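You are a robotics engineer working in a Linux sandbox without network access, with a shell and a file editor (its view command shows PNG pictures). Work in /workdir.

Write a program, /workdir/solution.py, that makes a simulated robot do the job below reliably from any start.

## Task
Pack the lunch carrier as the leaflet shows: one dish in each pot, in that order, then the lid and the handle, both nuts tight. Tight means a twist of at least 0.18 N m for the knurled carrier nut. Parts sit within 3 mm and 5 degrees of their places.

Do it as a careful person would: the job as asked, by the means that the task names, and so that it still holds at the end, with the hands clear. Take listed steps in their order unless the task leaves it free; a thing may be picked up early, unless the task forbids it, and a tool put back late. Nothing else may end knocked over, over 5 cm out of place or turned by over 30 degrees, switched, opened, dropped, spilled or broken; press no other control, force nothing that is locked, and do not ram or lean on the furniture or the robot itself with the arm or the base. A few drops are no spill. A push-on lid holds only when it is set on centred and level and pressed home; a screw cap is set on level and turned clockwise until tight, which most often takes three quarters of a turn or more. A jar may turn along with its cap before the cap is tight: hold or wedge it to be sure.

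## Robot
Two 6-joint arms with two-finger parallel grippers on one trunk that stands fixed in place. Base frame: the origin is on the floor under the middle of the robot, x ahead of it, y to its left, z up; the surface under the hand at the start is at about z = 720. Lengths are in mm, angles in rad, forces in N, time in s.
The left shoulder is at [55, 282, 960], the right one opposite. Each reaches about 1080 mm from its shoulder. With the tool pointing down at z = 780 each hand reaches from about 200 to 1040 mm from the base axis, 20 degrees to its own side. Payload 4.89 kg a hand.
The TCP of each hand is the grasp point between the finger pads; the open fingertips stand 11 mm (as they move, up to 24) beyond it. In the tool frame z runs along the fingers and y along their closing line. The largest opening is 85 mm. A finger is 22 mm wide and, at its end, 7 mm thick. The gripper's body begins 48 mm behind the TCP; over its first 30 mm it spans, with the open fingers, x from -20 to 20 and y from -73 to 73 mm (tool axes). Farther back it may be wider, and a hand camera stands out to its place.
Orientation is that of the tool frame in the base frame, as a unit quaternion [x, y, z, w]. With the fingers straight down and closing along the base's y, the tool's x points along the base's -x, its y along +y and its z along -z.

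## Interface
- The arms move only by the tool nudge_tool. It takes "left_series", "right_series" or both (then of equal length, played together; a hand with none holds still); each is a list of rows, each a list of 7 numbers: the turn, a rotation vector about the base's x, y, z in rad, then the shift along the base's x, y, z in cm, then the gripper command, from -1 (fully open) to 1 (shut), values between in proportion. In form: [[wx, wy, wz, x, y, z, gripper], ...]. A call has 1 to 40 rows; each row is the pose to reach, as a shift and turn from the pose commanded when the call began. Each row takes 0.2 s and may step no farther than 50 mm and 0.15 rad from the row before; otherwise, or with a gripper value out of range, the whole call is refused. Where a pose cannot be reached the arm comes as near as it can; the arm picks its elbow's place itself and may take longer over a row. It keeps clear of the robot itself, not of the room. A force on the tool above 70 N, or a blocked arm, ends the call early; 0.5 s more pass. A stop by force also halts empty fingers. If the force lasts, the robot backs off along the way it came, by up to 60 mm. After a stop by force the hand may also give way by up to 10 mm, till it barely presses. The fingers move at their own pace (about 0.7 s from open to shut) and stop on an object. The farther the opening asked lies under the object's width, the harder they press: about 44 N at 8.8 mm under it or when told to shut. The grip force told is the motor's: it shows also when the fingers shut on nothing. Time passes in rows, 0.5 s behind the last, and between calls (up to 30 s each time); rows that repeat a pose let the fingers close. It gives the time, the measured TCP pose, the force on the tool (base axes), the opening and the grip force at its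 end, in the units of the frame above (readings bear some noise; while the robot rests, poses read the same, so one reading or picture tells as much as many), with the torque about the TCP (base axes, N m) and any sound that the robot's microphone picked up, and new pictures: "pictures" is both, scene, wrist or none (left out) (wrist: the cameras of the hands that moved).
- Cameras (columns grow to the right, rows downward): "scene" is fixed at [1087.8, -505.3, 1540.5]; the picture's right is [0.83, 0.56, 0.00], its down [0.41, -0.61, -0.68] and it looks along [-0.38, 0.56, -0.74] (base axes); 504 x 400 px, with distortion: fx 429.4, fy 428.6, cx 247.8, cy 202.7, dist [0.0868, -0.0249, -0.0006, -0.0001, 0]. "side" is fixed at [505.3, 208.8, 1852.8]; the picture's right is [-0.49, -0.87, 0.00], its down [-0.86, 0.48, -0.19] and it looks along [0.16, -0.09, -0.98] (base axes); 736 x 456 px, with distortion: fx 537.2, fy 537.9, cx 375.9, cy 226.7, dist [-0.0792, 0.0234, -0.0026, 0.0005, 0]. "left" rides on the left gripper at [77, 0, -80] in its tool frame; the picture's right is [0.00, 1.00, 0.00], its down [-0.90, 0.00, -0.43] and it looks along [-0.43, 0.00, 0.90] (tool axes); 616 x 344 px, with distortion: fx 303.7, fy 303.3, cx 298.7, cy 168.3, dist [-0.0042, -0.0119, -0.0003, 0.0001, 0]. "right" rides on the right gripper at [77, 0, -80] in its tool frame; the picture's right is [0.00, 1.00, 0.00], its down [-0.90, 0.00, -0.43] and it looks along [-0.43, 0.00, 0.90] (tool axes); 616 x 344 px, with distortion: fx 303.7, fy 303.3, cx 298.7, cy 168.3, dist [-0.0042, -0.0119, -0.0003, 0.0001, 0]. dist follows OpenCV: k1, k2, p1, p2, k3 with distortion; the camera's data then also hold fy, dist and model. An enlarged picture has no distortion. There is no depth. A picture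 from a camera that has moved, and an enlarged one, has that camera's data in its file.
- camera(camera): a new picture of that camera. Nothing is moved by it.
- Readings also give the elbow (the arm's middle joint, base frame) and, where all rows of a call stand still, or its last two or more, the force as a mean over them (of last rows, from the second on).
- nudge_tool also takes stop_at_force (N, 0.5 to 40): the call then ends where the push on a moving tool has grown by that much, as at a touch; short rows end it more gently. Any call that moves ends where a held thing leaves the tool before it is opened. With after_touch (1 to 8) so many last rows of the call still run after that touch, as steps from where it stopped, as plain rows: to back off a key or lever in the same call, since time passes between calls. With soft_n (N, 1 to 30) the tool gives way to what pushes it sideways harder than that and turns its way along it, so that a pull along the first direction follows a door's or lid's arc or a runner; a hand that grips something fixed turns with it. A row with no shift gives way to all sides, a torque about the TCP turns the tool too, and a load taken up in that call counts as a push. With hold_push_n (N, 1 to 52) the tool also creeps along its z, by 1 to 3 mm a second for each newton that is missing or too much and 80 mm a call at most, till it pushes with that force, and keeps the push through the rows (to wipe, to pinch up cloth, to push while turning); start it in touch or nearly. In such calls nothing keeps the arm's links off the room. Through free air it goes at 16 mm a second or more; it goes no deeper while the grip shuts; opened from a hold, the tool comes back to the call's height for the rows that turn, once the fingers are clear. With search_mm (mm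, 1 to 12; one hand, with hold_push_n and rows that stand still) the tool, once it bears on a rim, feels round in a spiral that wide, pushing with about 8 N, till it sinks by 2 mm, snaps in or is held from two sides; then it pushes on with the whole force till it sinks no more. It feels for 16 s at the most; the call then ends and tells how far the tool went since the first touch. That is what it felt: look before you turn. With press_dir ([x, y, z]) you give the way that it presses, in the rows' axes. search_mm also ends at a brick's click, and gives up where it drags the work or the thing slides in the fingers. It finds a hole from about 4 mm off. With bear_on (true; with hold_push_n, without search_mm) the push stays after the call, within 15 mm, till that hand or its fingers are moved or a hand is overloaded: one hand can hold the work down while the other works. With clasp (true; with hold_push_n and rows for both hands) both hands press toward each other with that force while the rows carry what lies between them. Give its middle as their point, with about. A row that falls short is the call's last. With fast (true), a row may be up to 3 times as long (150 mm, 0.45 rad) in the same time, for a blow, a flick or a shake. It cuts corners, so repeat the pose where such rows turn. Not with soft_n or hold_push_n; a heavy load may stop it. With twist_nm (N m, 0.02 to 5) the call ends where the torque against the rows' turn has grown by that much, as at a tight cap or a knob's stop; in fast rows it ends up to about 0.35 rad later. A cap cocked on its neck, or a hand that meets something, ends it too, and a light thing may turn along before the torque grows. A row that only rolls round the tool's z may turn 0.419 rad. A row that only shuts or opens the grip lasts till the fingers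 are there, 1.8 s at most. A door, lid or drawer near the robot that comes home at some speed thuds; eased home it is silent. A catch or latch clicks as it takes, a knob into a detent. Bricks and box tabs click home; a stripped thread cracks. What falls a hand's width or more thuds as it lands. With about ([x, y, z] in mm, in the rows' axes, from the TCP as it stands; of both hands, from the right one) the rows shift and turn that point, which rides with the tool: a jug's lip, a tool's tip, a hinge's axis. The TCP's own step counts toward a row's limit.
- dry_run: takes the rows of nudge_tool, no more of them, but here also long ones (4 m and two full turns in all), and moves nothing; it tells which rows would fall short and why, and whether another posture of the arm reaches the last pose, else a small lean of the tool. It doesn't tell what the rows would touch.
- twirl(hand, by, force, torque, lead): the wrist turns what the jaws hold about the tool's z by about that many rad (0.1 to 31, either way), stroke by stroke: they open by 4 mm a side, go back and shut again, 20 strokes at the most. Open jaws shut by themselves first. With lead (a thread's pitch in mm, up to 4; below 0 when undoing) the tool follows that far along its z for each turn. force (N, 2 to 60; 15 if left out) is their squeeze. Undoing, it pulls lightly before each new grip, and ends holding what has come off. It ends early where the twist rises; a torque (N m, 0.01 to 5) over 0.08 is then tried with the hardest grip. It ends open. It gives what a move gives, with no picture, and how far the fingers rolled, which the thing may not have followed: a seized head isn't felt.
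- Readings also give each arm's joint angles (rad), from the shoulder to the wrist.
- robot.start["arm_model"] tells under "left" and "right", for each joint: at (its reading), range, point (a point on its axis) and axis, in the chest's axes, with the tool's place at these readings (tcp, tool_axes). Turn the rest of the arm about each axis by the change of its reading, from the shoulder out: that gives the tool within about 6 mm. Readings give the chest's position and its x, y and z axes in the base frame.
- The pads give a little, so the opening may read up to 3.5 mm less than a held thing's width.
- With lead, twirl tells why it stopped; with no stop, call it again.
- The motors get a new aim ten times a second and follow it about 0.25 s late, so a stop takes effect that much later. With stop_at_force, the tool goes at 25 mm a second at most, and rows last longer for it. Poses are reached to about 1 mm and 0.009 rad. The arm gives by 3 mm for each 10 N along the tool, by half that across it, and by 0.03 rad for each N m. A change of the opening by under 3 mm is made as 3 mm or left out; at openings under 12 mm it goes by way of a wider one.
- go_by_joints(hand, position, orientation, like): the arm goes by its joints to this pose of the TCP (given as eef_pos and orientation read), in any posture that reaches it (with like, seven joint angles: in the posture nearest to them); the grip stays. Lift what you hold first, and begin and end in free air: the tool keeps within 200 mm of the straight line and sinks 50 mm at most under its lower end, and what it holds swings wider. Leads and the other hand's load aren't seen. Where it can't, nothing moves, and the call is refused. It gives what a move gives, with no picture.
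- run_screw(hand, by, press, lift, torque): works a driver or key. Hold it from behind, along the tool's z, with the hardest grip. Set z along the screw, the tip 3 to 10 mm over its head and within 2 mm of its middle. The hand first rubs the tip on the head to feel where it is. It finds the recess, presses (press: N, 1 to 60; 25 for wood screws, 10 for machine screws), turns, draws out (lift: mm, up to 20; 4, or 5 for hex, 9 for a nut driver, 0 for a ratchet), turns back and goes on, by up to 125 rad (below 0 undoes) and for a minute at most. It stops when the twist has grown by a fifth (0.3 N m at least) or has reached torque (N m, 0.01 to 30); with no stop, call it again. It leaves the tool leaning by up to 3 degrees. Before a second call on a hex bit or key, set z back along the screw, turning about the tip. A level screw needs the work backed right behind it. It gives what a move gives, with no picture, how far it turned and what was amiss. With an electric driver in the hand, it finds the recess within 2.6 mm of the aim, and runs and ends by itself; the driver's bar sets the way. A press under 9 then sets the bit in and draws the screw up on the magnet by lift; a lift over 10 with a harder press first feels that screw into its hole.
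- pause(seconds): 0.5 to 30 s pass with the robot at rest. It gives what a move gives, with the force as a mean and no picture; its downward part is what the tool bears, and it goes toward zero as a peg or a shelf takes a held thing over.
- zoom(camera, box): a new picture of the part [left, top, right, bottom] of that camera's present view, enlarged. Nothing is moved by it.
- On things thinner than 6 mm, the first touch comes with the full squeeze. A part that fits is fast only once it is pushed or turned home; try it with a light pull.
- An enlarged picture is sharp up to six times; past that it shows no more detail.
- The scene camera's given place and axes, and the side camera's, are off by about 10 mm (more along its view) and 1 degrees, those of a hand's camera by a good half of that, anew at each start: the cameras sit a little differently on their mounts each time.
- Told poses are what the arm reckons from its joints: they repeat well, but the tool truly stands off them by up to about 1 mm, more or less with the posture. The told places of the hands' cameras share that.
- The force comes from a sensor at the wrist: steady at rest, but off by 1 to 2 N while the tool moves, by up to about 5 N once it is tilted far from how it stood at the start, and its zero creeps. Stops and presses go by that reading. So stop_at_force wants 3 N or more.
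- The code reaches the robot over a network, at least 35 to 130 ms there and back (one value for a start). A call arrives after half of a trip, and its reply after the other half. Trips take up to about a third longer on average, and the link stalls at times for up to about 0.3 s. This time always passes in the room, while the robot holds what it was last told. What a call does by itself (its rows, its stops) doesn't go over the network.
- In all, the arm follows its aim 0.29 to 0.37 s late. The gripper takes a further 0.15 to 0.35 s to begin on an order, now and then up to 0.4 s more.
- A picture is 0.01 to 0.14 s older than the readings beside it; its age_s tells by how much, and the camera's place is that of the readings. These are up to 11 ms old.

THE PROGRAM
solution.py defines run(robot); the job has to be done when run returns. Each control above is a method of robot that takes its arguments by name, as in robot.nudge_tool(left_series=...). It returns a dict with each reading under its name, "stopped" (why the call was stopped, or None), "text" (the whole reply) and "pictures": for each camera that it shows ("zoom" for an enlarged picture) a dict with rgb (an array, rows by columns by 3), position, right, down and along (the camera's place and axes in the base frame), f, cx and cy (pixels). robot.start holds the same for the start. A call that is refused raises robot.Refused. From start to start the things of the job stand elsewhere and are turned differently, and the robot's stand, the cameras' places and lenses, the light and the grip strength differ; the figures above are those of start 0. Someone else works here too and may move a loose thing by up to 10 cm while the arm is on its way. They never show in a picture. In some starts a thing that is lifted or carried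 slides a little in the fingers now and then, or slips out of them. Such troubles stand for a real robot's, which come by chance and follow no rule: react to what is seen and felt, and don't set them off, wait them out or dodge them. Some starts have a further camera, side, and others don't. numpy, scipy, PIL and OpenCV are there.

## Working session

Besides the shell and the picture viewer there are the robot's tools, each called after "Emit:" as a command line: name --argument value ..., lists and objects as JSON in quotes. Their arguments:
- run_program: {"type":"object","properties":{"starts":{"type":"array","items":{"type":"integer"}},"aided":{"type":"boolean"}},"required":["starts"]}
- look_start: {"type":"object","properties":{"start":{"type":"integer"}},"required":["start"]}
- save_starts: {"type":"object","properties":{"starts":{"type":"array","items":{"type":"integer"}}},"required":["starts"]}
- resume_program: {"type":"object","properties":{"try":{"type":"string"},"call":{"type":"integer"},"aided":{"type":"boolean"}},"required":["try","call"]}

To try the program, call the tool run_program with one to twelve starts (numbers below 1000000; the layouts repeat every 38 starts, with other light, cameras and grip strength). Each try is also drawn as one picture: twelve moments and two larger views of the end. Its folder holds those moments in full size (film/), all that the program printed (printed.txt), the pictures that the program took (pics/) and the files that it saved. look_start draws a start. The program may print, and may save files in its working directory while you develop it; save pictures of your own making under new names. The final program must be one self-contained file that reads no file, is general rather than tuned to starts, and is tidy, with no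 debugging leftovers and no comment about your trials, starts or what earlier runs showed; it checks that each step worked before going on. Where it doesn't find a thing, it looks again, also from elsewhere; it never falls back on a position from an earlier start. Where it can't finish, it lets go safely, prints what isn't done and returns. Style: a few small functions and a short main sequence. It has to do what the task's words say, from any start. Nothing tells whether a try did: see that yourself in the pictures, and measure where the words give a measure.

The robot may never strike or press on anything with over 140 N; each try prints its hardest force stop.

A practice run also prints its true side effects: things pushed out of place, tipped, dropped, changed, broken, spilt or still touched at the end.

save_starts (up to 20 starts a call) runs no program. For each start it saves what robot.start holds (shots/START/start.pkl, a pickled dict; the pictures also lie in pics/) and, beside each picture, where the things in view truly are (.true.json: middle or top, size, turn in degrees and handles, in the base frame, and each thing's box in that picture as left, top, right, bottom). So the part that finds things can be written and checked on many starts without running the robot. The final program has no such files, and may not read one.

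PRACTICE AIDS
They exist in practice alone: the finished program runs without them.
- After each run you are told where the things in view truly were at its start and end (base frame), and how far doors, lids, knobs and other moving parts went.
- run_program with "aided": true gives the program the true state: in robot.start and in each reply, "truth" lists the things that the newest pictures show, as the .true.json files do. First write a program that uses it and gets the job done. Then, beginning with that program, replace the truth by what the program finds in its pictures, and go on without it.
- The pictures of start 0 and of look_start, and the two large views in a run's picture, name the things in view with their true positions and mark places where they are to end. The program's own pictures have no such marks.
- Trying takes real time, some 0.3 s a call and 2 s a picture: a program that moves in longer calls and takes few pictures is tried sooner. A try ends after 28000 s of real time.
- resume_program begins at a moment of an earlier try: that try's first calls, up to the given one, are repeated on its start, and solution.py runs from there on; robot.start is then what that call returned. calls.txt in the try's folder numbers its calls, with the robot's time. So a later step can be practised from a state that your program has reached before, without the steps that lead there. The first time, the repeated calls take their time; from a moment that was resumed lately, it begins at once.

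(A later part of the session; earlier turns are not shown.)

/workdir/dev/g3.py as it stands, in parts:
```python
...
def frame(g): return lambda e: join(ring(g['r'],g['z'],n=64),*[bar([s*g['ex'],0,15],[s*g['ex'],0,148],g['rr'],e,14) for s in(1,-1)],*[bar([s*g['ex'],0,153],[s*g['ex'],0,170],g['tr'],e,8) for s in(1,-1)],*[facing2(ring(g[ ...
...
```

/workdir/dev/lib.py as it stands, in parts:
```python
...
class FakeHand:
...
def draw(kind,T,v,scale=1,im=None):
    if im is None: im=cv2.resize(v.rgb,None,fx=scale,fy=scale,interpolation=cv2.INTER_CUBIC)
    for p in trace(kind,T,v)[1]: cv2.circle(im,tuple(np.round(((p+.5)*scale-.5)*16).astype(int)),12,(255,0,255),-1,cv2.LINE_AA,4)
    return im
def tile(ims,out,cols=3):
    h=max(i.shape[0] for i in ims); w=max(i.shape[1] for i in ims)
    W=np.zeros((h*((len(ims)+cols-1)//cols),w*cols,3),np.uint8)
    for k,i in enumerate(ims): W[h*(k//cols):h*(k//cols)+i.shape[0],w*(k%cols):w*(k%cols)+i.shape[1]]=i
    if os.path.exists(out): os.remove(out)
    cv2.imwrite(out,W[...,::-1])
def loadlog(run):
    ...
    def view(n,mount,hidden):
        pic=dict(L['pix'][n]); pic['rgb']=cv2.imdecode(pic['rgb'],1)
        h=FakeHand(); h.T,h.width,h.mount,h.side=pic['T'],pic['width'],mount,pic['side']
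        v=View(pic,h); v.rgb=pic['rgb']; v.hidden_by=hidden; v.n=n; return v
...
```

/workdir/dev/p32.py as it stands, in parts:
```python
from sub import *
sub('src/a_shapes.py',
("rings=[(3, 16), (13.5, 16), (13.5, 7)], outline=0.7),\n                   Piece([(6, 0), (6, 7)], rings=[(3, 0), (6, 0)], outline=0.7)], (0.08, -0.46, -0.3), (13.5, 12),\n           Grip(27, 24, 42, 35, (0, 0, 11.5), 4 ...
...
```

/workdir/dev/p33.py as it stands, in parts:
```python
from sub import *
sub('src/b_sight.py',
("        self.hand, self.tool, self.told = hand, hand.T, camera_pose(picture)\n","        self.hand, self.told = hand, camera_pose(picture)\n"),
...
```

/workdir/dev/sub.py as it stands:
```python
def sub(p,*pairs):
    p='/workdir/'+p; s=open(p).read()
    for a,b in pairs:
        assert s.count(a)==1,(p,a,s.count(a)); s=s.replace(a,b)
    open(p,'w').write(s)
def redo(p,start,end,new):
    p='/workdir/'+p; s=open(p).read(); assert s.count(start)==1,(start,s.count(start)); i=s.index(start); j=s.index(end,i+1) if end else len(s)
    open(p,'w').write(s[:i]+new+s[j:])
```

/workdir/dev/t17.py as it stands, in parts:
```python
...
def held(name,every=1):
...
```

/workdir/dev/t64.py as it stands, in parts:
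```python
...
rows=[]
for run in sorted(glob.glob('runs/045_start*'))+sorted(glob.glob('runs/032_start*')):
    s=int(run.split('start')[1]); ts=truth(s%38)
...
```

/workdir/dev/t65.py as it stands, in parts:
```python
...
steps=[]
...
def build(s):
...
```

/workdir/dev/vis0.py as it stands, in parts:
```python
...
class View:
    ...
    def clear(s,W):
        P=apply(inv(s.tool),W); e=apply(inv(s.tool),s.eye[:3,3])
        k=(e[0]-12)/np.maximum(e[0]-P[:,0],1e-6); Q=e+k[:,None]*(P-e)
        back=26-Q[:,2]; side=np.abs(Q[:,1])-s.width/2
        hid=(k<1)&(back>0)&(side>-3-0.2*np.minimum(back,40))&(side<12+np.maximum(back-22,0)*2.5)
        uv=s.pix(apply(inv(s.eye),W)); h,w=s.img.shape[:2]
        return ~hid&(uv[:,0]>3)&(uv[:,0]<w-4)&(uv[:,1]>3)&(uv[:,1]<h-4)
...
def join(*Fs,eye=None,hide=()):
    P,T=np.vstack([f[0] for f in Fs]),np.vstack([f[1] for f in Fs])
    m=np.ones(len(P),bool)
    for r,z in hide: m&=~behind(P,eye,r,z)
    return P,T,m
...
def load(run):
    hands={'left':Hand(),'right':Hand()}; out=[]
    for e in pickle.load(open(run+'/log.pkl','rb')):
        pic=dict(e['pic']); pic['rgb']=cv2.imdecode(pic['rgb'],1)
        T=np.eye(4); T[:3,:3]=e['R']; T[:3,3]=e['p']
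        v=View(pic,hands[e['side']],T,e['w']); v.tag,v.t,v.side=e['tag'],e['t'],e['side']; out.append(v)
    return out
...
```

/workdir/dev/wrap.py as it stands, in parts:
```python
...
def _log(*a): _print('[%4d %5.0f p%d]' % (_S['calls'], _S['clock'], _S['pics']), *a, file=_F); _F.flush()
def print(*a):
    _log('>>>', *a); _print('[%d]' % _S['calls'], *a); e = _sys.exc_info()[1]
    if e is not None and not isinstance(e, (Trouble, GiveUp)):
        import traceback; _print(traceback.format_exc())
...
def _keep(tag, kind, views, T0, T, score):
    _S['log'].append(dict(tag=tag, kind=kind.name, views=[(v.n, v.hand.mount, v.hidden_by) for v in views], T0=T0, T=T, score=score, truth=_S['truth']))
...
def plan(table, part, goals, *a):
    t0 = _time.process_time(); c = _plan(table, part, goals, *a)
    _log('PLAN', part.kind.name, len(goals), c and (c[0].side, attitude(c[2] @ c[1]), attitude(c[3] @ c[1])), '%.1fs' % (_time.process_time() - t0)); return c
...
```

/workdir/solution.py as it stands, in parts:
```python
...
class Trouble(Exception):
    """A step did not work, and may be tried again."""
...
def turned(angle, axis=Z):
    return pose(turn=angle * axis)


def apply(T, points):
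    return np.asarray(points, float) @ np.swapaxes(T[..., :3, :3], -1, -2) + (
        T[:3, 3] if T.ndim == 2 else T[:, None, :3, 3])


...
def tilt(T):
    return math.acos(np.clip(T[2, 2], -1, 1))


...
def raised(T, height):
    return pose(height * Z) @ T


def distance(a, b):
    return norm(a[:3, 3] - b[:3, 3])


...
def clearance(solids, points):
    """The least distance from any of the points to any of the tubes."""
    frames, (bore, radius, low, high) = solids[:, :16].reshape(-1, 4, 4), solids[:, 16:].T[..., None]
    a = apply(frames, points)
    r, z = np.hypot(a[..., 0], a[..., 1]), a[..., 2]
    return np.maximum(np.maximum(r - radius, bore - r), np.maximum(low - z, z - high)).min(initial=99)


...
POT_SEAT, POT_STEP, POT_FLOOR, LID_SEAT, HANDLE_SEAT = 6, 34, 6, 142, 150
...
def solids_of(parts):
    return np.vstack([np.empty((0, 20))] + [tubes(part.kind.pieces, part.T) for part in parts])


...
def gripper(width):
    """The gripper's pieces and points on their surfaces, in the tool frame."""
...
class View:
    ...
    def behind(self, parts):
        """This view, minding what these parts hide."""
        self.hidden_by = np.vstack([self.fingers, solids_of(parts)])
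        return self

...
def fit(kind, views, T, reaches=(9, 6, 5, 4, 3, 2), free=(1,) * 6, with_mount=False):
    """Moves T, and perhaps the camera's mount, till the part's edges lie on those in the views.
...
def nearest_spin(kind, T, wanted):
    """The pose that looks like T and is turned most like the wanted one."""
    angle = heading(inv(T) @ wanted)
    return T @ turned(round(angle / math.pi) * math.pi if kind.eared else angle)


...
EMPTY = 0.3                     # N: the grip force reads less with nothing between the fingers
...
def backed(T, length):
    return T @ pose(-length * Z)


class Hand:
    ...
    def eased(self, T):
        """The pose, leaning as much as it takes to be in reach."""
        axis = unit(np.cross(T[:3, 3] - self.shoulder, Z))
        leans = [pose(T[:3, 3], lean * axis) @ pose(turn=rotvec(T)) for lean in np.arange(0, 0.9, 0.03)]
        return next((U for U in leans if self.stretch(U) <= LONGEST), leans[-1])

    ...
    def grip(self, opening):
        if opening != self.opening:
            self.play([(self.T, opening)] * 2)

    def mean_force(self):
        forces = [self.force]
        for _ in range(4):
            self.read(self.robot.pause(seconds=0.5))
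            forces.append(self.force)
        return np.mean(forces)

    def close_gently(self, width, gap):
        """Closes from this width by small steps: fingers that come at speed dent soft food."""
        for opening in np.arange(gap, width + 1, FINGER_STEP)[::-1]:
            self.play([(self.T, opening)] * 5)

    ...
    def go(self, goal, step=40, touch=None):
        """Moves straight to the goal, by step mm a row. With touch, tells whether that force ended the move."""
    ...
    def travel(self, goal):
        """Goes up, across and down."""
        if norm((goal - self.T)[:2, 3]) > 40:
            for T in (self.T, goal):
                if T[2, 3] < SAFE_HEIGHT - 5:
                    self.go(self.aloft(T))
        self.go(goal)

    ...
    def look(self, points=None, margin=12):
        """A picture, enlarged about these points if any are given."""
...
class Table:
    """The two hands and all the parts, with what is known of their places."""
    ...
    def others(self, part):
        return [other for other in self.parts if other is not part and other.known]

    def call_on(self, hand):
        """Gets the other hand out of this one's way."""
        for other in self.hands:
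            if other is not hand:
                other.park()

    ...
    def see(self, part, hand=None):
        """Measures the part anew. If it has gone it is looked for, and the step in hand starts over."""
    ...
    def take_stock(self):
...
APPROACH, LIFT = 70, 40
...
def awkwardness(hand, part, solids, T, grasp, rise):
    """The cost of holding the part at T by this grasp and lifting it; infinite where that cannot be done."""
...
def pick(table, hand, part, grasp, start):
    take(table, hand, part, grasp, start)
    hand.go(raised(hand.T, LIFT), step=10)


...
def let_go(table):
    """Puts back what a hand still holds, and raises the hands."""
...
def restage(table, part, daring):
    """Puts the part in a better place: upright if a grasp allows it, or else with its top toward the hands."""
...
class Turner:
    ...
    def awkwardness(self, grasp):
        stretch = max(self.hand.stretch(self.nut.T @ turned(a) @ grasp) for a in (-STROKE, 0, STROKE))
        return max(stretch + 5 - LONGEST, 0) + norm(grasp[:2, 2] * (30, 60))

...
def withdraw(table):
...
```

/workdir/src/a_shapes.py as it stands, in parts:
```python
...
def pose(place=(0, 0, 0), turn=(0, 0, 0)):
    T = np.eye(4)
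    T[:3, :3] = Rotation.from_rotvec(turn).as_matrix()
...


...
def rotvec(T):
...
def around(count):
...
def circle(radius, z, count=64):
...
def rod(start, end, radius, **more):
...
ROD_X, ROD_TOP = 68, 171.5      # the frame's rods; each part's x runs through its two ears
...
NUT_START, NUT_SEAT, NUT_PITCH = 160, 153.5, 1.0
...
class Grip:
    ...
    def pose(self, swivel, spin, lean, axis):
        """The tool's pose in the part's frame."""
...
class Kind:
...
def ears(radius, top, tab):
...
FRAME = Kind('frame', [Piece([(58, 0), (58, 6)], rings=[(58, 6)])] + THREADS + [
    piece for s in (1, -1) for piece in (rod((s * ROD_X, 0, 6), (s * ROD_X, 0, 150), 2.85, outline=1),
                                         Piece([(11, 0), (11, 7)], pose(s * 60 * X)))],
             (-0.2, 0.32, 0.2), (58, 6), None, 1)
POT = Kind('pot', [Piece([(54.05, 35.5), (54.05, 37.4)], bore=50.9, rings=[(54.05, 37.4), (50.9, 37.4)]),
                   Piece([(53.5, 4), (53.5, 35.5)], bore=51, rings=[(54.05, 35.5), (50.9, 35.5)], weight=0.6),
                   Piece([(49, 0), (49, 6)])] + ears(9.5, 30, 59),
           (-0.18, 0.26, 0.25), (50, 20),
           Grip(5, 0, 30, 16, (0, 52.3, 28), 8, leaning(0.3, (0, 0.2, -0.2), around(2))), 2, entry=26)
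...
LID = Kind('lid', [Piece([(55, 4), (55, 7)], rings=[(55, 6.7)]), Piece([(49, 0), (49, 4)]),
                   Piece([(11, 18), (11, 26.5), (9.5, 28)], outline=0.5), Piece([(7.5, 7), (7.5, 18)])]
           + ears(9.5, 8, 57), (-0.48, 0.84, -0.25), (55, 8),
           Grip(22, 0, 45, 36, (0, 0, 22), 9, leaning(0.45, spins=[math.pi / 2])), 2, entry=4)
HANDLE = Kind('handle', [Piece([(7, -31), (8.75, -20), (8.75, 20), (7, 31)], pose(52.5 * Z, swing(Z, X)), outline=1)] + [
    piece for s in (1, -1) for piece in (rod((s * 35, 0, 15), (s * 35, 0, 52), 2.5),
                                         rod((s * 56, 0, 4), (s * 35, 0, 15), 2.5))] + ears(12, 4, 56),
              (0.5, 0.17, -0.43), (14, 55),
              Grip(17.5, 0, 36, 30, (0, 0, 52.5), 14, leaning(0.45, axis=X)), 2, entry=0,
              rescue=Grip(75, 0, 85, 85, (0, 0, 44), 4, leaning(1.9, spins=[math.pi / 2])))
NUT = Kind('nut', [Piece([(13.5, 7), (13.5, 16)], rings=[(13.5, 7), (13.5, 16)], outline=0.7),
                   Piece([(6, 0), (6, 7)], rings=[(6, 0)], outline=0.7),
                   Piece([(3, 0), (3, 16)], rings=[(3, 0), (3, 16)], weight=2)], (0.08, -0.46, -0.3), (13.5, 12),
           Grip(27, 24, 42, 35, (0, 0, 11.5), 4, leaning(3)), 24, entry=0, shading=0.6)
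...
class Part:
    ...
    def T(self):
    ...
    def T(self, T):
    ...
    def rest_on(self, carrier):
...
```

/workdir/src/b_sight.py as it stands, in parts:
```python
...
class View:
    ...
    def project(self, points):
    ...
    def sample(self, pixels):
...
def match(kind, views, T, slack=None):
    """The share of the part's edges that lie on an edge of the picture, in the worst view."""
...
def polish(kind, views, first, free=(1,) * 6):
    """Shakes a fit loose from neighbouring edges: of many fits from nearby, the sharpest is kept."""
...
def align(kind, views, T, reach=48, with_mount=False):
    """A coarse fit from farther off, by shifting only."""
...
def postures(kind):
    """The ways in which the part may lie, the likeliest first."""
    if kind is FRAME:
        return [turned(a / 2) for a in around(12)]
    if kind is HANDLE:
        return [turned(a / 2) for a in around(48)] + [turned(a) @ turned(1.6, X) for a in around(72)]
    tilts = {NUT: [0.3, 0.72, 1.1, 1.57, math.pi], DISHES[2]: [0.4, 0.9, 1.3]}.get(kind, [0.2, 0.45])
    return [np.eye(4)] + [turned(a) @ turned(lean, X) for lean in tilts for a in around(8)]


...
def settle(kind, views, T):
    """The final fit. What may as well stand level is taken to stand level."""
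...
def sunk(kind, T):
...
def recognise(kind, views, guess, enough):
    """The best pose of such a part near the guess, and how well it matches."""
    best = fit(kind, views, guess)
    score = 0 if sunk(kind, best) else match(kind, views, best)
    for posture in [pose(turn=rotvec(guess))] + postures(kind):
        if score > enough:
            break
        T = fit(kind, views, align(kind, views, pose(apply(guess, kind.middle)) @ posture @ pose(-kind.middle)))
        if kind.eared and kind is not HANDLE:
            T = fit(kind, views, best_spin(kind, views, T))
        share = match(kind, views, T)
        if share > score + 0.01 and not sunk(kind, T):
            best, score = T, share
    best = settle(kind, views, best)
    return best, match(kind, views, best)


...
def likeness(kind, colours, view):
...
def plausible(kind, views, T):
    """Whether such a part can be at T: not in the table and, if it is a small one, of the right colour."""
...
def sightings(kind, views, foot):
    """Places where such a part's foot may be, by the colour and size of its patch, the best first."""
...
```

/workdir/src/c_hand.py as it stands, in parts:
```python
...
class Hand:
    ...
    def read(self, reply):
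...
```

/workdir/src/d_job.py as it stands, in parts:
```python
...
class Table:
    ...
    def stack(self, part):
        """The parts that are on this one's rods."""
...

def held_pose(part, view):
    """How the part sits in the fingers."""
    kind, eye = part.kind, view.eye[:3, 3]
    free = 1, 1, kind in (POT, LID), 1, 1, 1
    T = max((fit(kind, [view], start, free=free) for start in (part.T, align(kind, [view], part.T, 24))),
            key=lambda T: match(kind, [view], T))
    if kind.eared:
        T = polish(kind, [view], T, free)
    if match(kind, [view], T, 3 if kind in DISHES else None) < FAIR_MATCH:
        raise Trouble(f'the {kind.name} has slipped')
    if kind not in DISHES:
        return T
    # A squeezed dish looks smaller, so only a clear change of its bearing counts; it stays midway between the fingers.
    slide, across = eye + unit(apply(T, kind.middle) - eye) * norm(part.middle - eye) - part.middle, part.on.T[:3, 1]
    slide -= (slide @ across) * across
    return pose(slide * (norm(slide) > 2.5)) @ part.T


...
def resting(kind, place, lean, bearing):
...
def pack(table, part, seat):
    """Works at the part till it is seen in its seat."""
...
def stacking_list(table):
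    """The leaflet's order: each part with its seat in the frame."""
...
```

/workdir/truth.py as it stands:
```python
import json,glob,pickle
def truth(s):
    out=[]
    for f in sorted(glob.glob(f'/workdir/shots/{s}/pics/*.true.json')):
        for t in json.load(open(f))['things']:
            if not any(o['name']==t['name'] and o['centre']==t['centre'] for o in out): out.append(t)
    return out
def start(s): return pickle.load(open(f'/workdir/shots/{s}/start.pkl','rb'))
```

```bash
cd /workdir && export PYTHONPATH=dev:$PYTHONPATH; (timeout 550 python dev/t65.py nut 1 3 > /tmp/a.txt 2>&1 &  (python dev/t65.py pot 1 2; python dev/t65.py lid 1 2;  timeout 400 python dev/t65.py dish 1 2) > /tmp/b.txt 2>&1; wait); cut -c1-250 /tmp/a.txt /tmp/b.txt
```

```text
30 FAIL nut [1029. -120.  724.] frame [860.  -9.] wall 570 up [ 0.2 -0.6  0.8] ! | ! | ! | ! | ! 12
nut failures 1 302s
pot failures 0 93s
lid failures 0 10s
dish failures 0 370s
```

```bash
cd /workdir
cat > dev/t66.py <<'E'
import sys; sys.argv=['x','none','1','0']
src=open('dev/t65.py').read().split('bad=0')[0]; exec(src)
for s,cases in ((12,[((993,-82,720),math.pi,0),((1020,-82,720),math.pi,0),((1050,-150,720),math.pi,0)]),(30,[((1029,-120,720),0.72,b) for b in np.arange(0,6.2,0.785)]+[((1060,-120,720),0,0),((1090,-120,720),0,0)])):
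  for p,lean,b in cases:
    t=build(s)
    for part,seat in stacking_list(t): part.T=t.frame.T@seat; part.rest_on(t.frame)
    n=t.nuts[0]; n.T=resting(NUT,np.array(p,float),lean,b); up=n.T[:3,2]; steps.clear(); t0=time.time()
    try: pack(t,n,pose((-ROD_X*math.copysign(1,t.frame.T[1,0]),0,NUT_START))); ok=True
    except GiveUp: ok=False
    print(s,ok,p,up.round(1),' | '.join(steps[:5]),len(steps),'%.0fs'%(time.time()-t0),flush=True)
E
PYTHONPATH=dev:$PYTHONPATH timeout 500 python dev/t66.py | cut -c1-260
```

```text
12 True (993, -82, 720) [ 0. -0. -1.] r[0.4, -0.2, 1.0]>[1.0, 0.0, -1.6] t1.7 | r[-0.4, -0.1, 1.3] IN 2 4s
12 False (1020, -82, 720) [ 0. -0. -1.] ! | ! | ! | ! | ! 12 17s
12 False (1050, -150, 720) [ 0. -0. -1.] ! | ! | ! | ! | ! 12 16s
30 False (1029, -120, 720) [ 0.  -0.7  0.8] ! | ! | ! | ! | ! 12 17s
30 True (1029, -120, 720) [ 0.5 -0.5  0.8] r[0.2, -0.5, -0.4] IN 1 0s
30 True (1029, -120, 720) [ 0.7 -0.   0.8] r[0.2, -0.4, 0.2] IN 1 0s
30 True (1029, -120, 720) [0.5 0.5 0.8] r[0.1, -0.5, 0.6] IN 1 0s
30 True (1029, -120, 720) [0.  0.7 0.8] r[0.2, -0.4, 1.2] IN 1 0s
30 False (1029, -120, 720) [-0.5  0.5  0.8] ! | ! | ! | ! | ! 12 17s
30 True (1029, -120, 720) [-0.7  0.   0.8] r[0.2, -0.3, -0.4] IN 1 0s
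30 True (1029, -120, 720) [-0.5 -0.5  0.8] r[0.4, -0.4, 0.8] IN 1 0s
30 True (1060, -120, 720) [0. 0. 1.] r[0.3, -0.5, 0.5] IN 1 0s
30 False (1090, -120, 720) [0. 0. 1.] ! | ! | ! | ! | ! 12 16s
```

```bash
cd /workdir && cat > dev/x16.py <<'E'

def _trial(name, table, f):
    _log('=====', name)
    try: f()
    except (Trouble, GiveUp) as e: print(name, 'ended:', e)
    except Exception as e: print(name, 'crashed:', e)
    for _ in range(2):
        with suppress(Trouble): let_go(table); break
def _again(table, part, f, tries=6):
    for i in range(tries):
        try:
            let_go(table); table.see(part); 
            if f(0.7 * max(i - 2, 0)): return
        except Trouble as e: print('again:', e)
    raise Trouble('ran out of tries')
def _here(table, part, daring=0):
    part.grip = part.kind.grip
    c = plan(table, part, [part.T], LIFT, daring)
    if not c: raise Trouble('no plan')
    return c
def _dents(table, part):
    table.see(part); T0 = part.T; out = []; grip = part.grip
    solids = solids_of(table.others(part)); hand, grasp, start, _ = _here(table, part); table.call_on(hand)
    for a in (0, math.pi / 2, math.pi / 4, -math.pi / 4):
        Ts = [nearest_spin(part.kind, part.T, start) @ turned(a + b) for b in (0, math.pi)]
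        cs = [(awkwardness(hand, part, solids, T, grip.pose(*w), LIFT) + 2 * abs(w[2]), T, grip.pose(*w)) for T in Ts for w in grip.ways]
        c, T, g = min(cs, key=lambda c: c[0])
        if c == math.inf: out.append('skip'); continue
        hand.grip(grip.wide if clearance(solids, apply(T @ g, gripper(grip.wide)[1])) > 3 else grip.loose)
        hand.travel(backed(T @ g, APPROACH)); v = hand.look(part.points).behind(table.others(part))
        T = fit(part.kind, [v], T, free=(0, 0, 0, 1, 1, 0)); _keep('dent', part.kind, [v], T, T, 0)
        hand.go(backed(T @ g, 32)); hand.go(T @ g, step=3, touch=4); hand.grip(grip.loose)
        hand.close_gently(grip.width, grip.squeeze); low = hand.T
        hand.go(raised(low, 12), step=4); f = hand.mean_force(); out.append('%.2f@%.1f' % (f, hand.width))
        if f > EMPTY: hand.go(low, step=3, touch=3)
        hand.grip(grip.loose); hand.go(backed(T @ g, APPROACH)); part.T = T
    v = hand.look(part.points).behind(table.others(part)); _keep('dent', part.kind, [v], T, T, 0)
    print('DENTS', part.kind.name, ' '.join(out))
def _wedges(table, part):
    for gap in (52.5, 52.0, 51.5):
        let_go(table)
        try: table.see(part)
        except Trouble: pass
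        hand, g, T, _ = _here(table, part); table.call_on(hand); part.pinches += 1; part.T = T; grip = part.grip; at = T @ g
        hand.grip(grip.loose); hand.travel(backed(at, APPROACH)); hand.go(backed(at, 32)); hand.go(at, step=3, touch=4)
        hand.go(pose(18 * T[:3, 2]) @ at, step=4, touch=4); hand.close_gently(grip.width, gap); s = 'w %.1f' % hand.width
        for touch in (3, 4, 5):
            if not (hand.go(at, step=1.5, touch=touch) and distance(hand.T, at) > 4): break
            s += ' stop%d@%.1f f%.1f' % (touch, distance(hand.T, at), hand.force); hand.go(pose(18 * T[:3, 2]) @ at, step=4)
        else: print('WEDGE', gap, s, 'blocked'); continue
        s += ' table %.2f' % hand.mean_force(); low = hand.T; hand.go(raised(low, 12), step=4); f = hand.mean_force(); s += ' air %.2f' % f
        if f > EMPTY:
            for h in (220, 25, 220, 25): hand.go(hand.eased(raised(low, h)))
            hand.robot.pause(seconds=10); f = hand.mean_force(); s += ' after %.2f' % f
            if f > EMPTY: hand.go(raised(low, -1), step=2, touch=3); s += ' sag %.1f' % (hand.T[2, 3] - low[2, 3])
        print('WEDGE', gap, 'tilt %.2f' % tilt(T), s); hand.grip(grip.loose); hand.go(backed(hand.T, 40))
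def _drop(table, part, roll=0):
    def up(d):
        hand, g, T, _ = _here(table, part, d); pick(table, hand, part, g, T)
        hand.go(hand.eased(raised(hand.T, 140)) @ turned(roll, X)); hand.grip(85); return True
    _again(table, part, up); let_go(table)
    def fix(d):
        print('  lies', part.kind.name, part.T[:3, 3].round(), 'tilt %.2f' % tilt(part.T))
        part.grip = part.kind.grip
        if tilt(part.T) < 0.3 or part.kind is NUT and plan(table, part, [table.frame.T @ pose((ROD_X, 0, NUT_START))], 30, 0): return True
        restage(table, part, d)
    _again(table, part, fix, 8); print('RECOVERED', part.kind.name)
def _run(robot):
    table = Table(robot); table.take_stock(); print('wall', table.hands[0].wall)
    _trial('pot', table, lambda: pack(table, max(table.pots, key=lambda p: p.T[1, 3]), pose(POT_SEAT * Z)))
    _trial('corn', table, lambda: _dents(table, table.dishes[0]))
    _trial('flan', table, lambda: _dents(table, table.dishes[3]))
    _trial('patty', table, lambda: _wedges(table, table.dishes[1]))
    _trial('handle', table, lambda: _drop(table, table.handle, 0.5))
    _trial('nut', table, lambda: _drop(table, table.nuts[0], 0.4))
    withdraw(table)
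E
cat > /tmp/b.py <<'E'
import glob
s=''.join(open(f).read() for f in sorted(glob.glob('/workdir/src/*.py')))+open('/workdir/dev/wrap.py').read()+'_RESUME=None\n_START=None\n'+open('/workdir/dev/x16.py').read()
open('/workdir/solution.py','w').write(s); compile(s,'solution.py','exec')
E
python /tmp/b.py && cp /tmp/b.py dev/build_x.py && python -m pyflakes solution.py 2>&1 | head; ls dev | tr '\n' ' '
```

```text
python3.13: No module named pyflakes
base.py build.py build_x.py c1.py ex1.py ex2.py ex3.py ex4.py ex5.py ex6.py ex7.py ex8.py g1.py g2.py g3.py lib.py m1.py p30.py p31.py p32.py p33.py p34.py p35.py p36.py p41.py p46.py shape.py shape2.py sheet.py sub.py t1.py t10.py t11.py t12.py t13.py t14.py t15.py t16.py t17.py t18.py t19.py t2.py t20.py t21.py t22.py t23.py t24.py t25.py t26.py t3.py t30.py t31.py t32.py t33.py t34.py t35.py t36.py t37.py t38.py t39.py t4.py t40.py t41.py t42.py t43.py t5.py t50.py t6.py t60.py t61.py t62.py t63.py t64.pkl t64.py t65.py t66.py t7.py t8.py t9.py vis0.py wrap.py x1.py x10.py x11.py x12.py x13.py x14.py x15.py x16.py x2.py x3.py x4.py x5.py x6.py x7.py x8.py x9.py xbase.py 
```

```bash
cd /workdir && cat > dev/t67.py <<'E'
from lib import *
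ims=[]
for e in loadlog('045_start262'):
    if e['kind']=='handle' and e['n']>624 and e['n'] in (633,637,657,679,705,709):
        vs=e['get'](); t0=time.time(); T,q=recognise(HANDLE,vs,e['T0'],0.85)
        print(e['n'],'guess',e['T0'][:3,3],'->',apply(T,HANDLE.middle),'tilt %.2f'%tilt(T),'up',T[:3,2],'q %.2f'%q,'%.1fs'%(time.time()-t0),flush=True)
        ims.append(cv2.resize(draw(HANDLE,T,vs[0]),(462,258)))
tile(ims,'o61.png',3)
for e in loadlog('045_start240'):
    if e['kind']=='nut' and e['n'] in (686,718,726,734):
        vs=e['get'](); T,q=recognise(NUT,vs,e['T0'],0.85); print(e['n'],apply(T,NUT.middle),'tilt %.2f q %.2f'%(tilt(T),q))
for e in loadlog('045_start257'):
    if e['kind']=='pork patty' and e['tag']=='rec' and e['n']<330:
        vs=e['get'](); T,q=recognise(e['K'],vs,e['T0'],0.85); print(e['n'],apply(T,e['K'].middle),'up',T[:3,2],'tilt %.0f q %.2f'%(math.degrees(tilt(T)),q))
E
PYTHONPATH=dev:$PYTHONPATH python dev/t67.py
```

```text
633 guess [678.77  97.06 730.  ] -> [665.02 106.63 739.26] tilt 1.64 up [ 0.43 -0.9  -0.07] q 0.45 5.7s
637 guess [678.77  97.06 730.  ] -> [670.09  76.42 754.46] tilt 0.00 up [0. 0. 1.] q 0.41 5.6s
657 guess [686.26  40.84 730.  ] -> [686.69  45.61 736.97] tilt 1.55 up [0.85 0.53 0.02] q 0.93 6.1s
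679 guess [694.02  46.3  730.  ] -> [686.48  46.23 738.33] tilt 1.62 up [ 0.84  0.53 -0.05] q 0.92 5.7s
705 guess [701.13  49.46 730.  ] -> [686.26  45.8  739.9 ] tilt 1.67 up [ 0.84  0.54 -0.1 ] q 0.91 6.2s
709 guess [712.76   0.73 730.  ] -> [695.7   29.44 741.31] tilt 1.71 up [ 0.85  0.51 -0.14] q 0.50 6.6s
686 [993.6  -82.15 727.32] tilt 3.07 q 0.79
718 [994.04 -82.26 727.02] tilt 3.07 q 0.79
726 [993.86 -82.26 727.33] tilt 3.07 q 0.78
734 [993.62 -82.49 727.66] tilt 3.07 q 0.76
87 [ 550.8  -374.1   737.04] up [-0.35 -0.02  0.93] tilt 21 q 0.99
286 [ 550.92 -373.97  737.45] up [-0.16  0.04  0.99] tilt 10 q 0.99
290 [ 550.72 -374.15  736.84] up [-0.34 -0.01  0.94] tilt 20 q 1.00
329 [ 548.57 -373.38  736.8 ] up [-0.34 -0.02  0.94] tilt 20 q 0.99
```

View /workdir/o61.png

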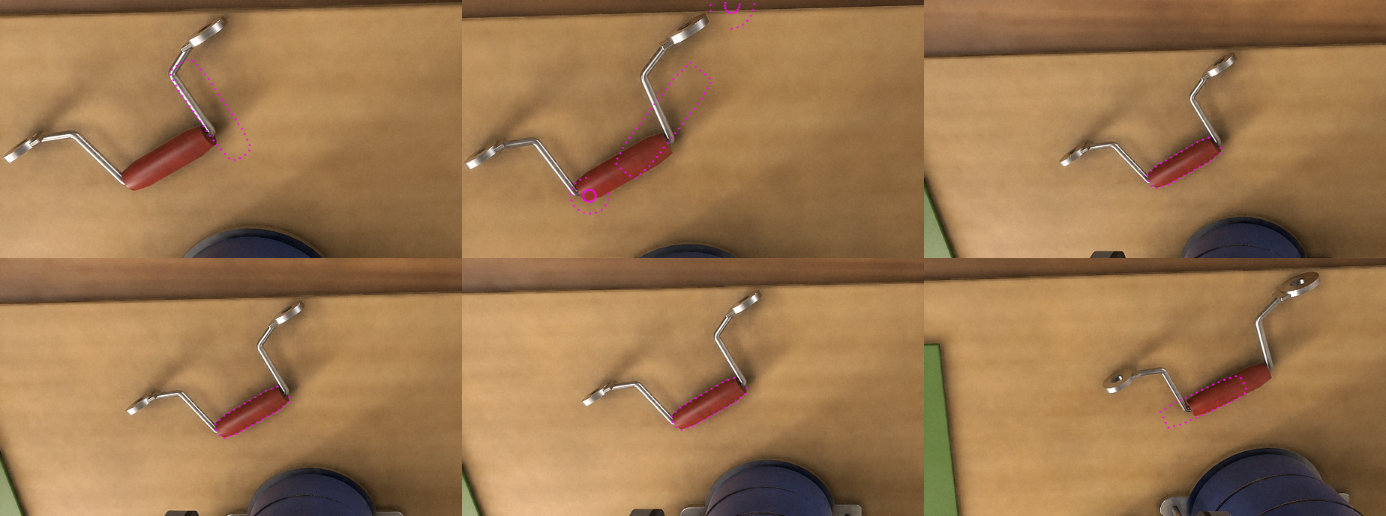

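```bash
cd /workdir && cat > dev/t68.py <<'E'
from lib import *
L=loadlog('045_start262'); e=[e for e in L if e['kind']=='handle' and e['n']==657][0]
T,q=recognise(HANDLE,e['get'](),e['T0'],0.85)
bar=apply(T,52.5*Z); T=pose(bar)@turned(math.atan2(T[1,0],T[0,0]))@turned(1.63*np.sign(T[2,1]),X)@pose(-52.5*Z); print(bar,T)
ims=[]
for n in (633,637):
  for v in [e for e in L if e['kind']=='handle' and e['n']==n][0]['get']():
    xs,zs=np.arange(-85,85,0.25),np.arange(70,-15,-0.25); P=np.stack(np.meshgrid(xs,[0.],zs,indexing='ij'),-1)[:,0].transpose(1,0,2)
    px=v.project(apply(T,P.reshape(-1,3))).reshape(*P.shape[:2],2).astype(np.float32); im=cv2.remap(v.rgb,px,None,cv2.INTER_CUBIC)
    for x in range(-80,81,10): cv2.line(im,(int((x+85)*4),0),(int((x+85)*4),340),(0,0,255) if x==0 else (0,160,160),1); cv2.putText(im,str(x),(int((x+85)*4)-10,12),0,0.35,(255,255,255))
    for z in range(-10,70,10): cv2.line(im,(0,int((70-z)*4)),(680,int((70-z)*4)),(0,0,255) if z==0 else (0,160,160),1); cv2.putText(im,str(z),(0,int((70-z)*4)),0,0.35,(255,255,255))
    ims.append(im)
tile(ims,'o62.png',2)
E
PYTHONPATH=dev:$PYTHONPATH python dev/t68.py
```

```text
[705.23  57.22 737.38] [[ -0.53   0.05   0.85 660.85]
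 [  0.85   0.03   0.53  29.34]
 [  0.     1.    -0.06 740.49]
 [  0.     0.     0.     1.  ]]
```

View /workdir/o62.png

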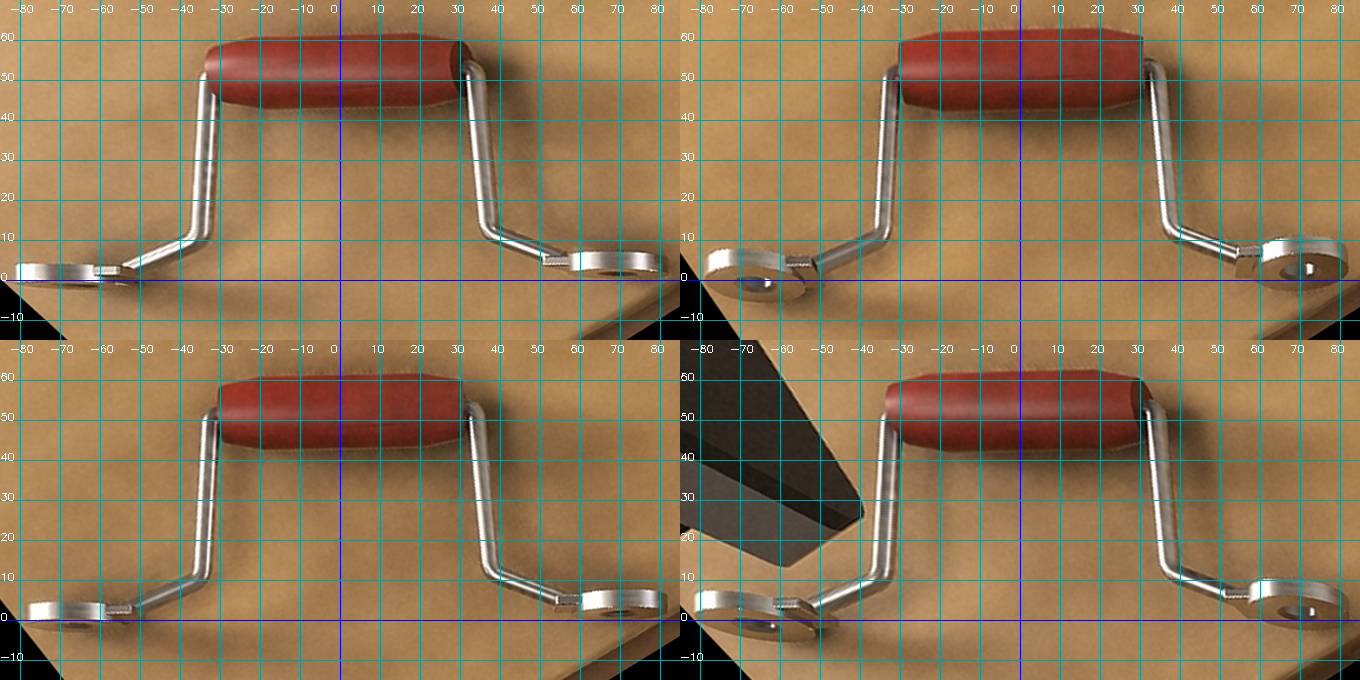

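```bash
cd /workdir && cat > dev/t69.py <<'E'
from lib import *
def handle(w): return replace(HANDLE,pieces=[HANDLE.pieces[0]]+[p for s in (1,-1) for p in (rod((s*36,0,11),(s*33,0,52),2.2,outline=w),rod((s*54,0,3),(s*36,0,11),2.2,outline=w))]+ears(12,4,56))
import lib
H0=HANDLE
K={0:H0,0.3:handle(0.3),0.6:handle(0.6)}
if sys.argv[1]=='lying':
  for e in loadlog('045_start262'):
    if e['kind']=='handle' and e['n'] in (657,679,705,709):
        vs=e['get']()
        for w in (0.3,0.6):
            lib.HANDLE=K[w]; T,q=recognise(K[w],vs,e['T0'],0.85)
            flip=fit(K[w],vs,T@pose(52.5*Z)@turned(math.pi,X)@pose(-52.5*Z)); up=fit(K[w],vs,T@pose(52.5*Z)@turned(1.6*np.sign(T[2,1])*-1,X)@pose(-52.5*Z))
            print(e['n'],w,apply(T,H0.middle),'tilt %.2f'%tilt(T),'up',T[:3,2],'q %.2f flipped %.2f upright %.2f'%(q,match(K[w],vs,flip),match(K[w],vs,up)),flush=True)
else:
  out={w:[] for w in K}; held={w:[] for w in K}
  for run in sorted(glob.glob('runs/032_start*'))+sorted(glob.glob('runs/045_start*')):
    seen=0
    for e in loadlog(run[5:]):
        if e['kind']!='handle' or e['score']<0.6: continue
        vs=e['get']()
        if e['tag']=='rec':
            for w,k in K.items():
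                T=settle(k,vs,e['T']); out[w].append(np.r_[match(k,vs,T),(T-e['T'])[:3,3],np.degrees(rotvec(inv(e['T'])@T)),e['T'][2,3]>800])
        elif e['tag']=='held_pose' and e['n']!=seen:
            seen=e['n']; T0=polish(H0,vs,e['T'],(1,1,0,1,1,1))
            for w,k in K.items():
                T=polish(k,vs,e['T'],(1,1,0,1,1,1)); ear=lambda T:apply(T,[[68,0,0],[-68,0,0]])
                held[w].append(np.r_[match(k,vs,T),np.abs(ear(T)-ear(T0))[:,:2].max(),(T-T0)[:3,3]])
  for w in K:
    a=np.array(out[w]); print(w,len(a))
    for hi in (0,1):
        b=a[a[:,-1]==hi]; print('  stacked' if hi else '  table',len(b),'match pct',np.percentile(b[:,0],[0,10,50]),'mean d',b[:,1:7].mean(0),'sd',b[:,1:7].std(0))
    h=np.array(held[w]); print('  held',len(h),'match',np.percentile(h[:,0],[0,10,50]),'ear move',np.percentile(h[:,1],[50,90,100]),'mean',h[:,2:].mean(0))
E
export PYTHONPATH=dev:$PYTHONPATH; (python dev/t69.py lying > /tmp/a.txt 2>&1 & timeout 550 python dev/t69.py up > /tmp/b.txt 2>&1; wait); cat /tmp/a.txt /tmp/b.txt
```

```text
657 0.3 [686.31  46.31 739.9 ] tilt 1.68 up [ 0.86  0.51 -0.11] q 0.88 flipped 0.37 upright 0.43
657 0.6 [686.26  46.33 740.05] tilt 1.68 up [ 0.86  0.51 -0.11] q 0.86 flipped 0.35 upright 0.43
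679 0.3 [686.32  46.72 739.75] tilt 1.69 up [ 0.85  0.51 -0.12] q 0.88 flipped 0.40 upright 0.43
679 0.6 [686.25  46.68 739.76] tilt 1.68 up [ 0.85  0.51 -0.11] q 0.88 flipped 0.37 upright 0.45
705 0.3 [686.01  46.49 739.5 ] tilt 1.67 up [ 0.85  0.51 -0.1 ] q 0.88 flipped 0.36 upright 0.43
705 0.6 [686.03  46.49 739.47] tilt 1.67 up [ 0.85  0.51 -0.1 ] q 0.87 flipped 0.35 upright 0.40
709 0.3 [694.72  30.55 739.38] tilt 1.59 up [ 0.87  0.5  -0.02] q 0.42 flipped 0.29 upright 0.30
709 0.6 [725.95 -15.45 728.66] tilt 1.63 up [-0.82 -0.57 -0.06] q 0.36 flipped 0.22 upright 0.20
0 201
  table 63 match pct [0.58 0.86 0.91] mean d [ 0.  0. -0. -0. -0. -0.] sd [0.01 0.01 0.01 0.   0.   0.  ]
  stacked 138 match pct [0.67 0.76 0.84] mean d [-0.    0.01  0.01 -0.   -0.01  0.  ] sd [0.1  0.05 0.1  0.06 0.16 0.11]
  held 18 match [0.81 0.89 0.94] ear move [0.01 0.04 0.13] mean [-0.   -0.01 -0.01]
0.3 201
  table 63 match pct [0.61 0.85 0.9 ] mean d [ 0.    0.01  0.    0.   -0.    0.  ] sd [0.02 0.02 0.03 0.   0.01 0.01]
  stacked 138 match pct [0.62 0.76 0.83] mean d [-0.    0.06  0.07 -0.01 -0.04 -0.02] sd [0.13 0.12 0.17 0.13 0.2  0.11]
  held 18 match [0.78 0.88 0.93] ear move [0.02 0.04 0.05] mean [0.   0.01 0.01]
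0.6 201
  table 63 match pct [0.6  0.84 0.88] mean d [ 0.    0.02  0.01  0.   -0.01  0.01] sd [0.03 0.03 0.04 0.   0.03 0.01]
  stacked 138 match pct [0.64 0.76 0.81] mean d [-0.02  0.07  0.17 -0.01 -0.05 -0.03] sd [0.2  0.14 0.25 0.19 0.24 0.13]
  held 18 match [0.75 0.89 0.93] ear move [0.05 0.08 0.86] mean [ 0.04  0.01 -0.21]
```

```bash
cd /workdir && cat > dev/p47.py <<'E'
from sub import sub, redo
sub('src/a_shapes.py',("""    piece for s in (1, -1) for piece in (rod((s * 35, 0, 15), (s * 35, 0, 52), 2.5),
                                         rod((s * 56, 0, 4), (s * 35, 0, 15), 2.5))] + ears(12, 4, 56),
""","""    piece for s in (1, -1) for piece in (rod((s * 36, 0, 11), (s * 33, 0, 52), 2.2, outline=0.3),
                                         rod((s * 54, 0, 3), (s * 36, 0, 11), 2.2, outline=0.3))] + ears(12, 4, 56),
"""),("rescue=Grip(75, 0, 85, 85, (0, 0, 44), 4,","rescue=Grip(72, 0, 85, 85, (0, 0, 42), 4,"))
sub('src/b_sight.py',("turned(1.6, X) for a in around(72)","turned(1.65, X) for a in around(72)"),
("""        T = fit(kind, views, align(kind, views, pose(apply(guess, kind.middle)) @ posture @ pose(-kind.middle)))
""","""        T = fit(kind, views, align(kind, views, pose(apply(guess, pivot)) @ posture @ pose(-pivot), reach))
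"""),
("""    best = fit(kind, views, guess)
""","""    pivot, reach = (kind.grip.point[2] * Z, 64) if kind is HANDLE else (kind.middle, 48)
    best = fit(kind, views, guess)
"""))
E
PYTHONPATH=dev:$PYTHONPATH python dev/p47.py && cat > dev/t70.py <<'E'
from lib import *
E=[e for e in loadlog('045_start262') if e['kind']=='handle' and e['n'] in (657,679,705,709)]
rng=np.random.default_rng(int(sys.argv[1]))
for e in E:
    vs=e['get'](); T,q=recognise(HANDLE,vs,e['T0'],0.85); print(e['n'],'as logged',apply(T,HANDLE.middle),'q %.2f'%q,flush=True)
    for k in range(3):
        a=rng.uniform(0,6.28); d=rng.uniform(15,35); g=pose((705+d*math.cos(a),57+d*math.sin(a),730)); t0=time.time()
        T,q=recognise(HANDLE,vs,g,0.85); print('    off %.0f dir %.0f'%(d,math.degrees(a)),apply(T,HANDLE.middle),'q %.2f %.0fs'%(q,time.time()-t0),flush=True)
E
export PYTHONPATH=dev:$PYTHONPATH; (python dev/t70.py 1 > /tmp/a.txt 2>&1 & python dev/t70.py 2 > /tmp/b.txt 2>&1; wait); cat /tmp/a.txt; grep off /tmp/b.txt
```

```text
657 as logged [686.29  46.33 740.04] q 0.88
    off 34 dir 184 [686.32  46.34 740.  ] q 0.88 13s
    off 34 dir 52 [686.33  46.34 740.02] q 0.87 12s
    off 23 dir 112 [686.28  46.32 740.06] q 0.89 13s
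679 as logged [686.33  46.71 739.7 ] q 0.89
    off 23 dir 298 [686.34  46.72 739.66] q 0.89 11s
    off 16 dir 198 [686.31  46.69 739.64] q 0.89 13s
    off 26 dir 271 [686.33  46.71 739.67] q 0.89 10s
705 as logged [686.    46.49 739.51] q 0.88
    off 31 dir 119 [683.58  49.8  739.01] q 0.71 12s
    off 24 dir 109 [686.01  46.49 739.48] q 0.88 13s
    off 23 dir 48 [686.01  46.49 739.5 ] q 0.88 11s
709 as logged [688.59  35.5  752.62] q 0.35
    off 20 dir 73 [685.73  46.53 740.58] q 0.87 11s
    off 21 dir 270 [685.74  46.55 740.6 ] q 0.86 12s
    off 35 dir 175 [683.42  49.67 739.88] q 0.71 12s
    off 21 dir 94 [686.33  46.32 739.96] q 0.87 11s
    off 17 dir 293 [686.35  46.33 739.99] q 0.88 12s
    off 30 dir 216 [686.31  46.34 739.99] q 0.88 12s
    off 16 dir 68 [686.32  46.71 739.67] q 0.88 11s
    off 28 dir 99 [686.39  46.81 739.79] q 0.87 12s
    off 18 dir 202 [684.44  49.7  737.76] q 0.71 13s
    off 28 dir 156 [686.    46.49 739.5 ] q 0.88 13s
    off 28 dir 152 [686.01  46.49 739.49] q 0.88 13s
    off 29 dir 348 [792.96  80.59 751.94] q 0.66 12s
    off 19 dir 141 [685.57  46.42 740.43] q 0.87 13s
    off 25 dir 124 [682.27  46.16 749.92] q 0.49 12s
    off 31 dir 321 [685.75  46.54 740.75] q 0.85 11s
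```

```bash
cd /workdir && cat > dev/p48.py <<'E'
from sub import sub, redo
redo('src/b_sight.py',"def plausible(","def sightings(",'''def plausible(kind, views, T):
    """Whether such a part can be at T: not in the table and, if it is a small one, of the right colour."""
    radius, height = kind.patch
    patch = apply(T, np.vstack([circle(share * radius, height, 16) for share in (0.4, 0.7)]))
    likely = max(likeness(kind, np.median(view.sample(view.project(patch)[None])[0], axis=0), view) for view in views)
    return not sunk(kind, T) and (kind in (FRAME, POT, LID) or likely > 0.15)


''')
E
export PYTHONPATH=dev:$PYTHONPATH; python dev/p48.py && cat > dev/t71.py <<'E'
from lib import *
for run in sorted(glob.glob('runs/032_start*'))+sorted(glob.glob('runs/045_start*')):
    st=pickle.load(open(run+'/log.pkl','rb'))['states']; st=st[min(st)]; out=[]
    for e in loadlog(run[5:]):
        if e['kind']!='handle' or e['tag']!='rec' or e['score']<0.6: continue
        vs=e['get']()
        for v in vs: v.hand.wood=st['hands'][v.hand.side=='right'][1]
        patch=apply(e['T'],np.vstack([circle(s*14,55,16) for s in (0.4,0.7)]))
        out.append(max(likeness(HANDLE,np.median(v.sample(v.project(patch)[None])[0],axis=0),v) for v in vs))
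    print(run[-3:],len(out),'min %.2f'%min(out),end='; ')
E
python dev/t71.py; python dev/build_x.py
```

```text
191 1 min 0.98; 193 10 min 0.86; 194 1 min 0.95; 195 10 min 0.77; 196 1 min 0.97; 197 10 min 0.72; 198 10 min 0.80; 206 10 min 0.90; 208 1 min 0.97; 215 10 min 0.86; 221 10 min 0.83; 222 12 min 0.81; 237 10 min 0.76; 238 1 min 0.96; 239 16 min 0.86; 240 20 min 0.85; 241 1 min 0.96; 242 10 min 0.89; 248 9 min 0.83; 256 12 min 0.82; 257 13 min 0.91; 258 10 min 0.83; 262 3 min 0.95; 264 10 min 0.80; 
```

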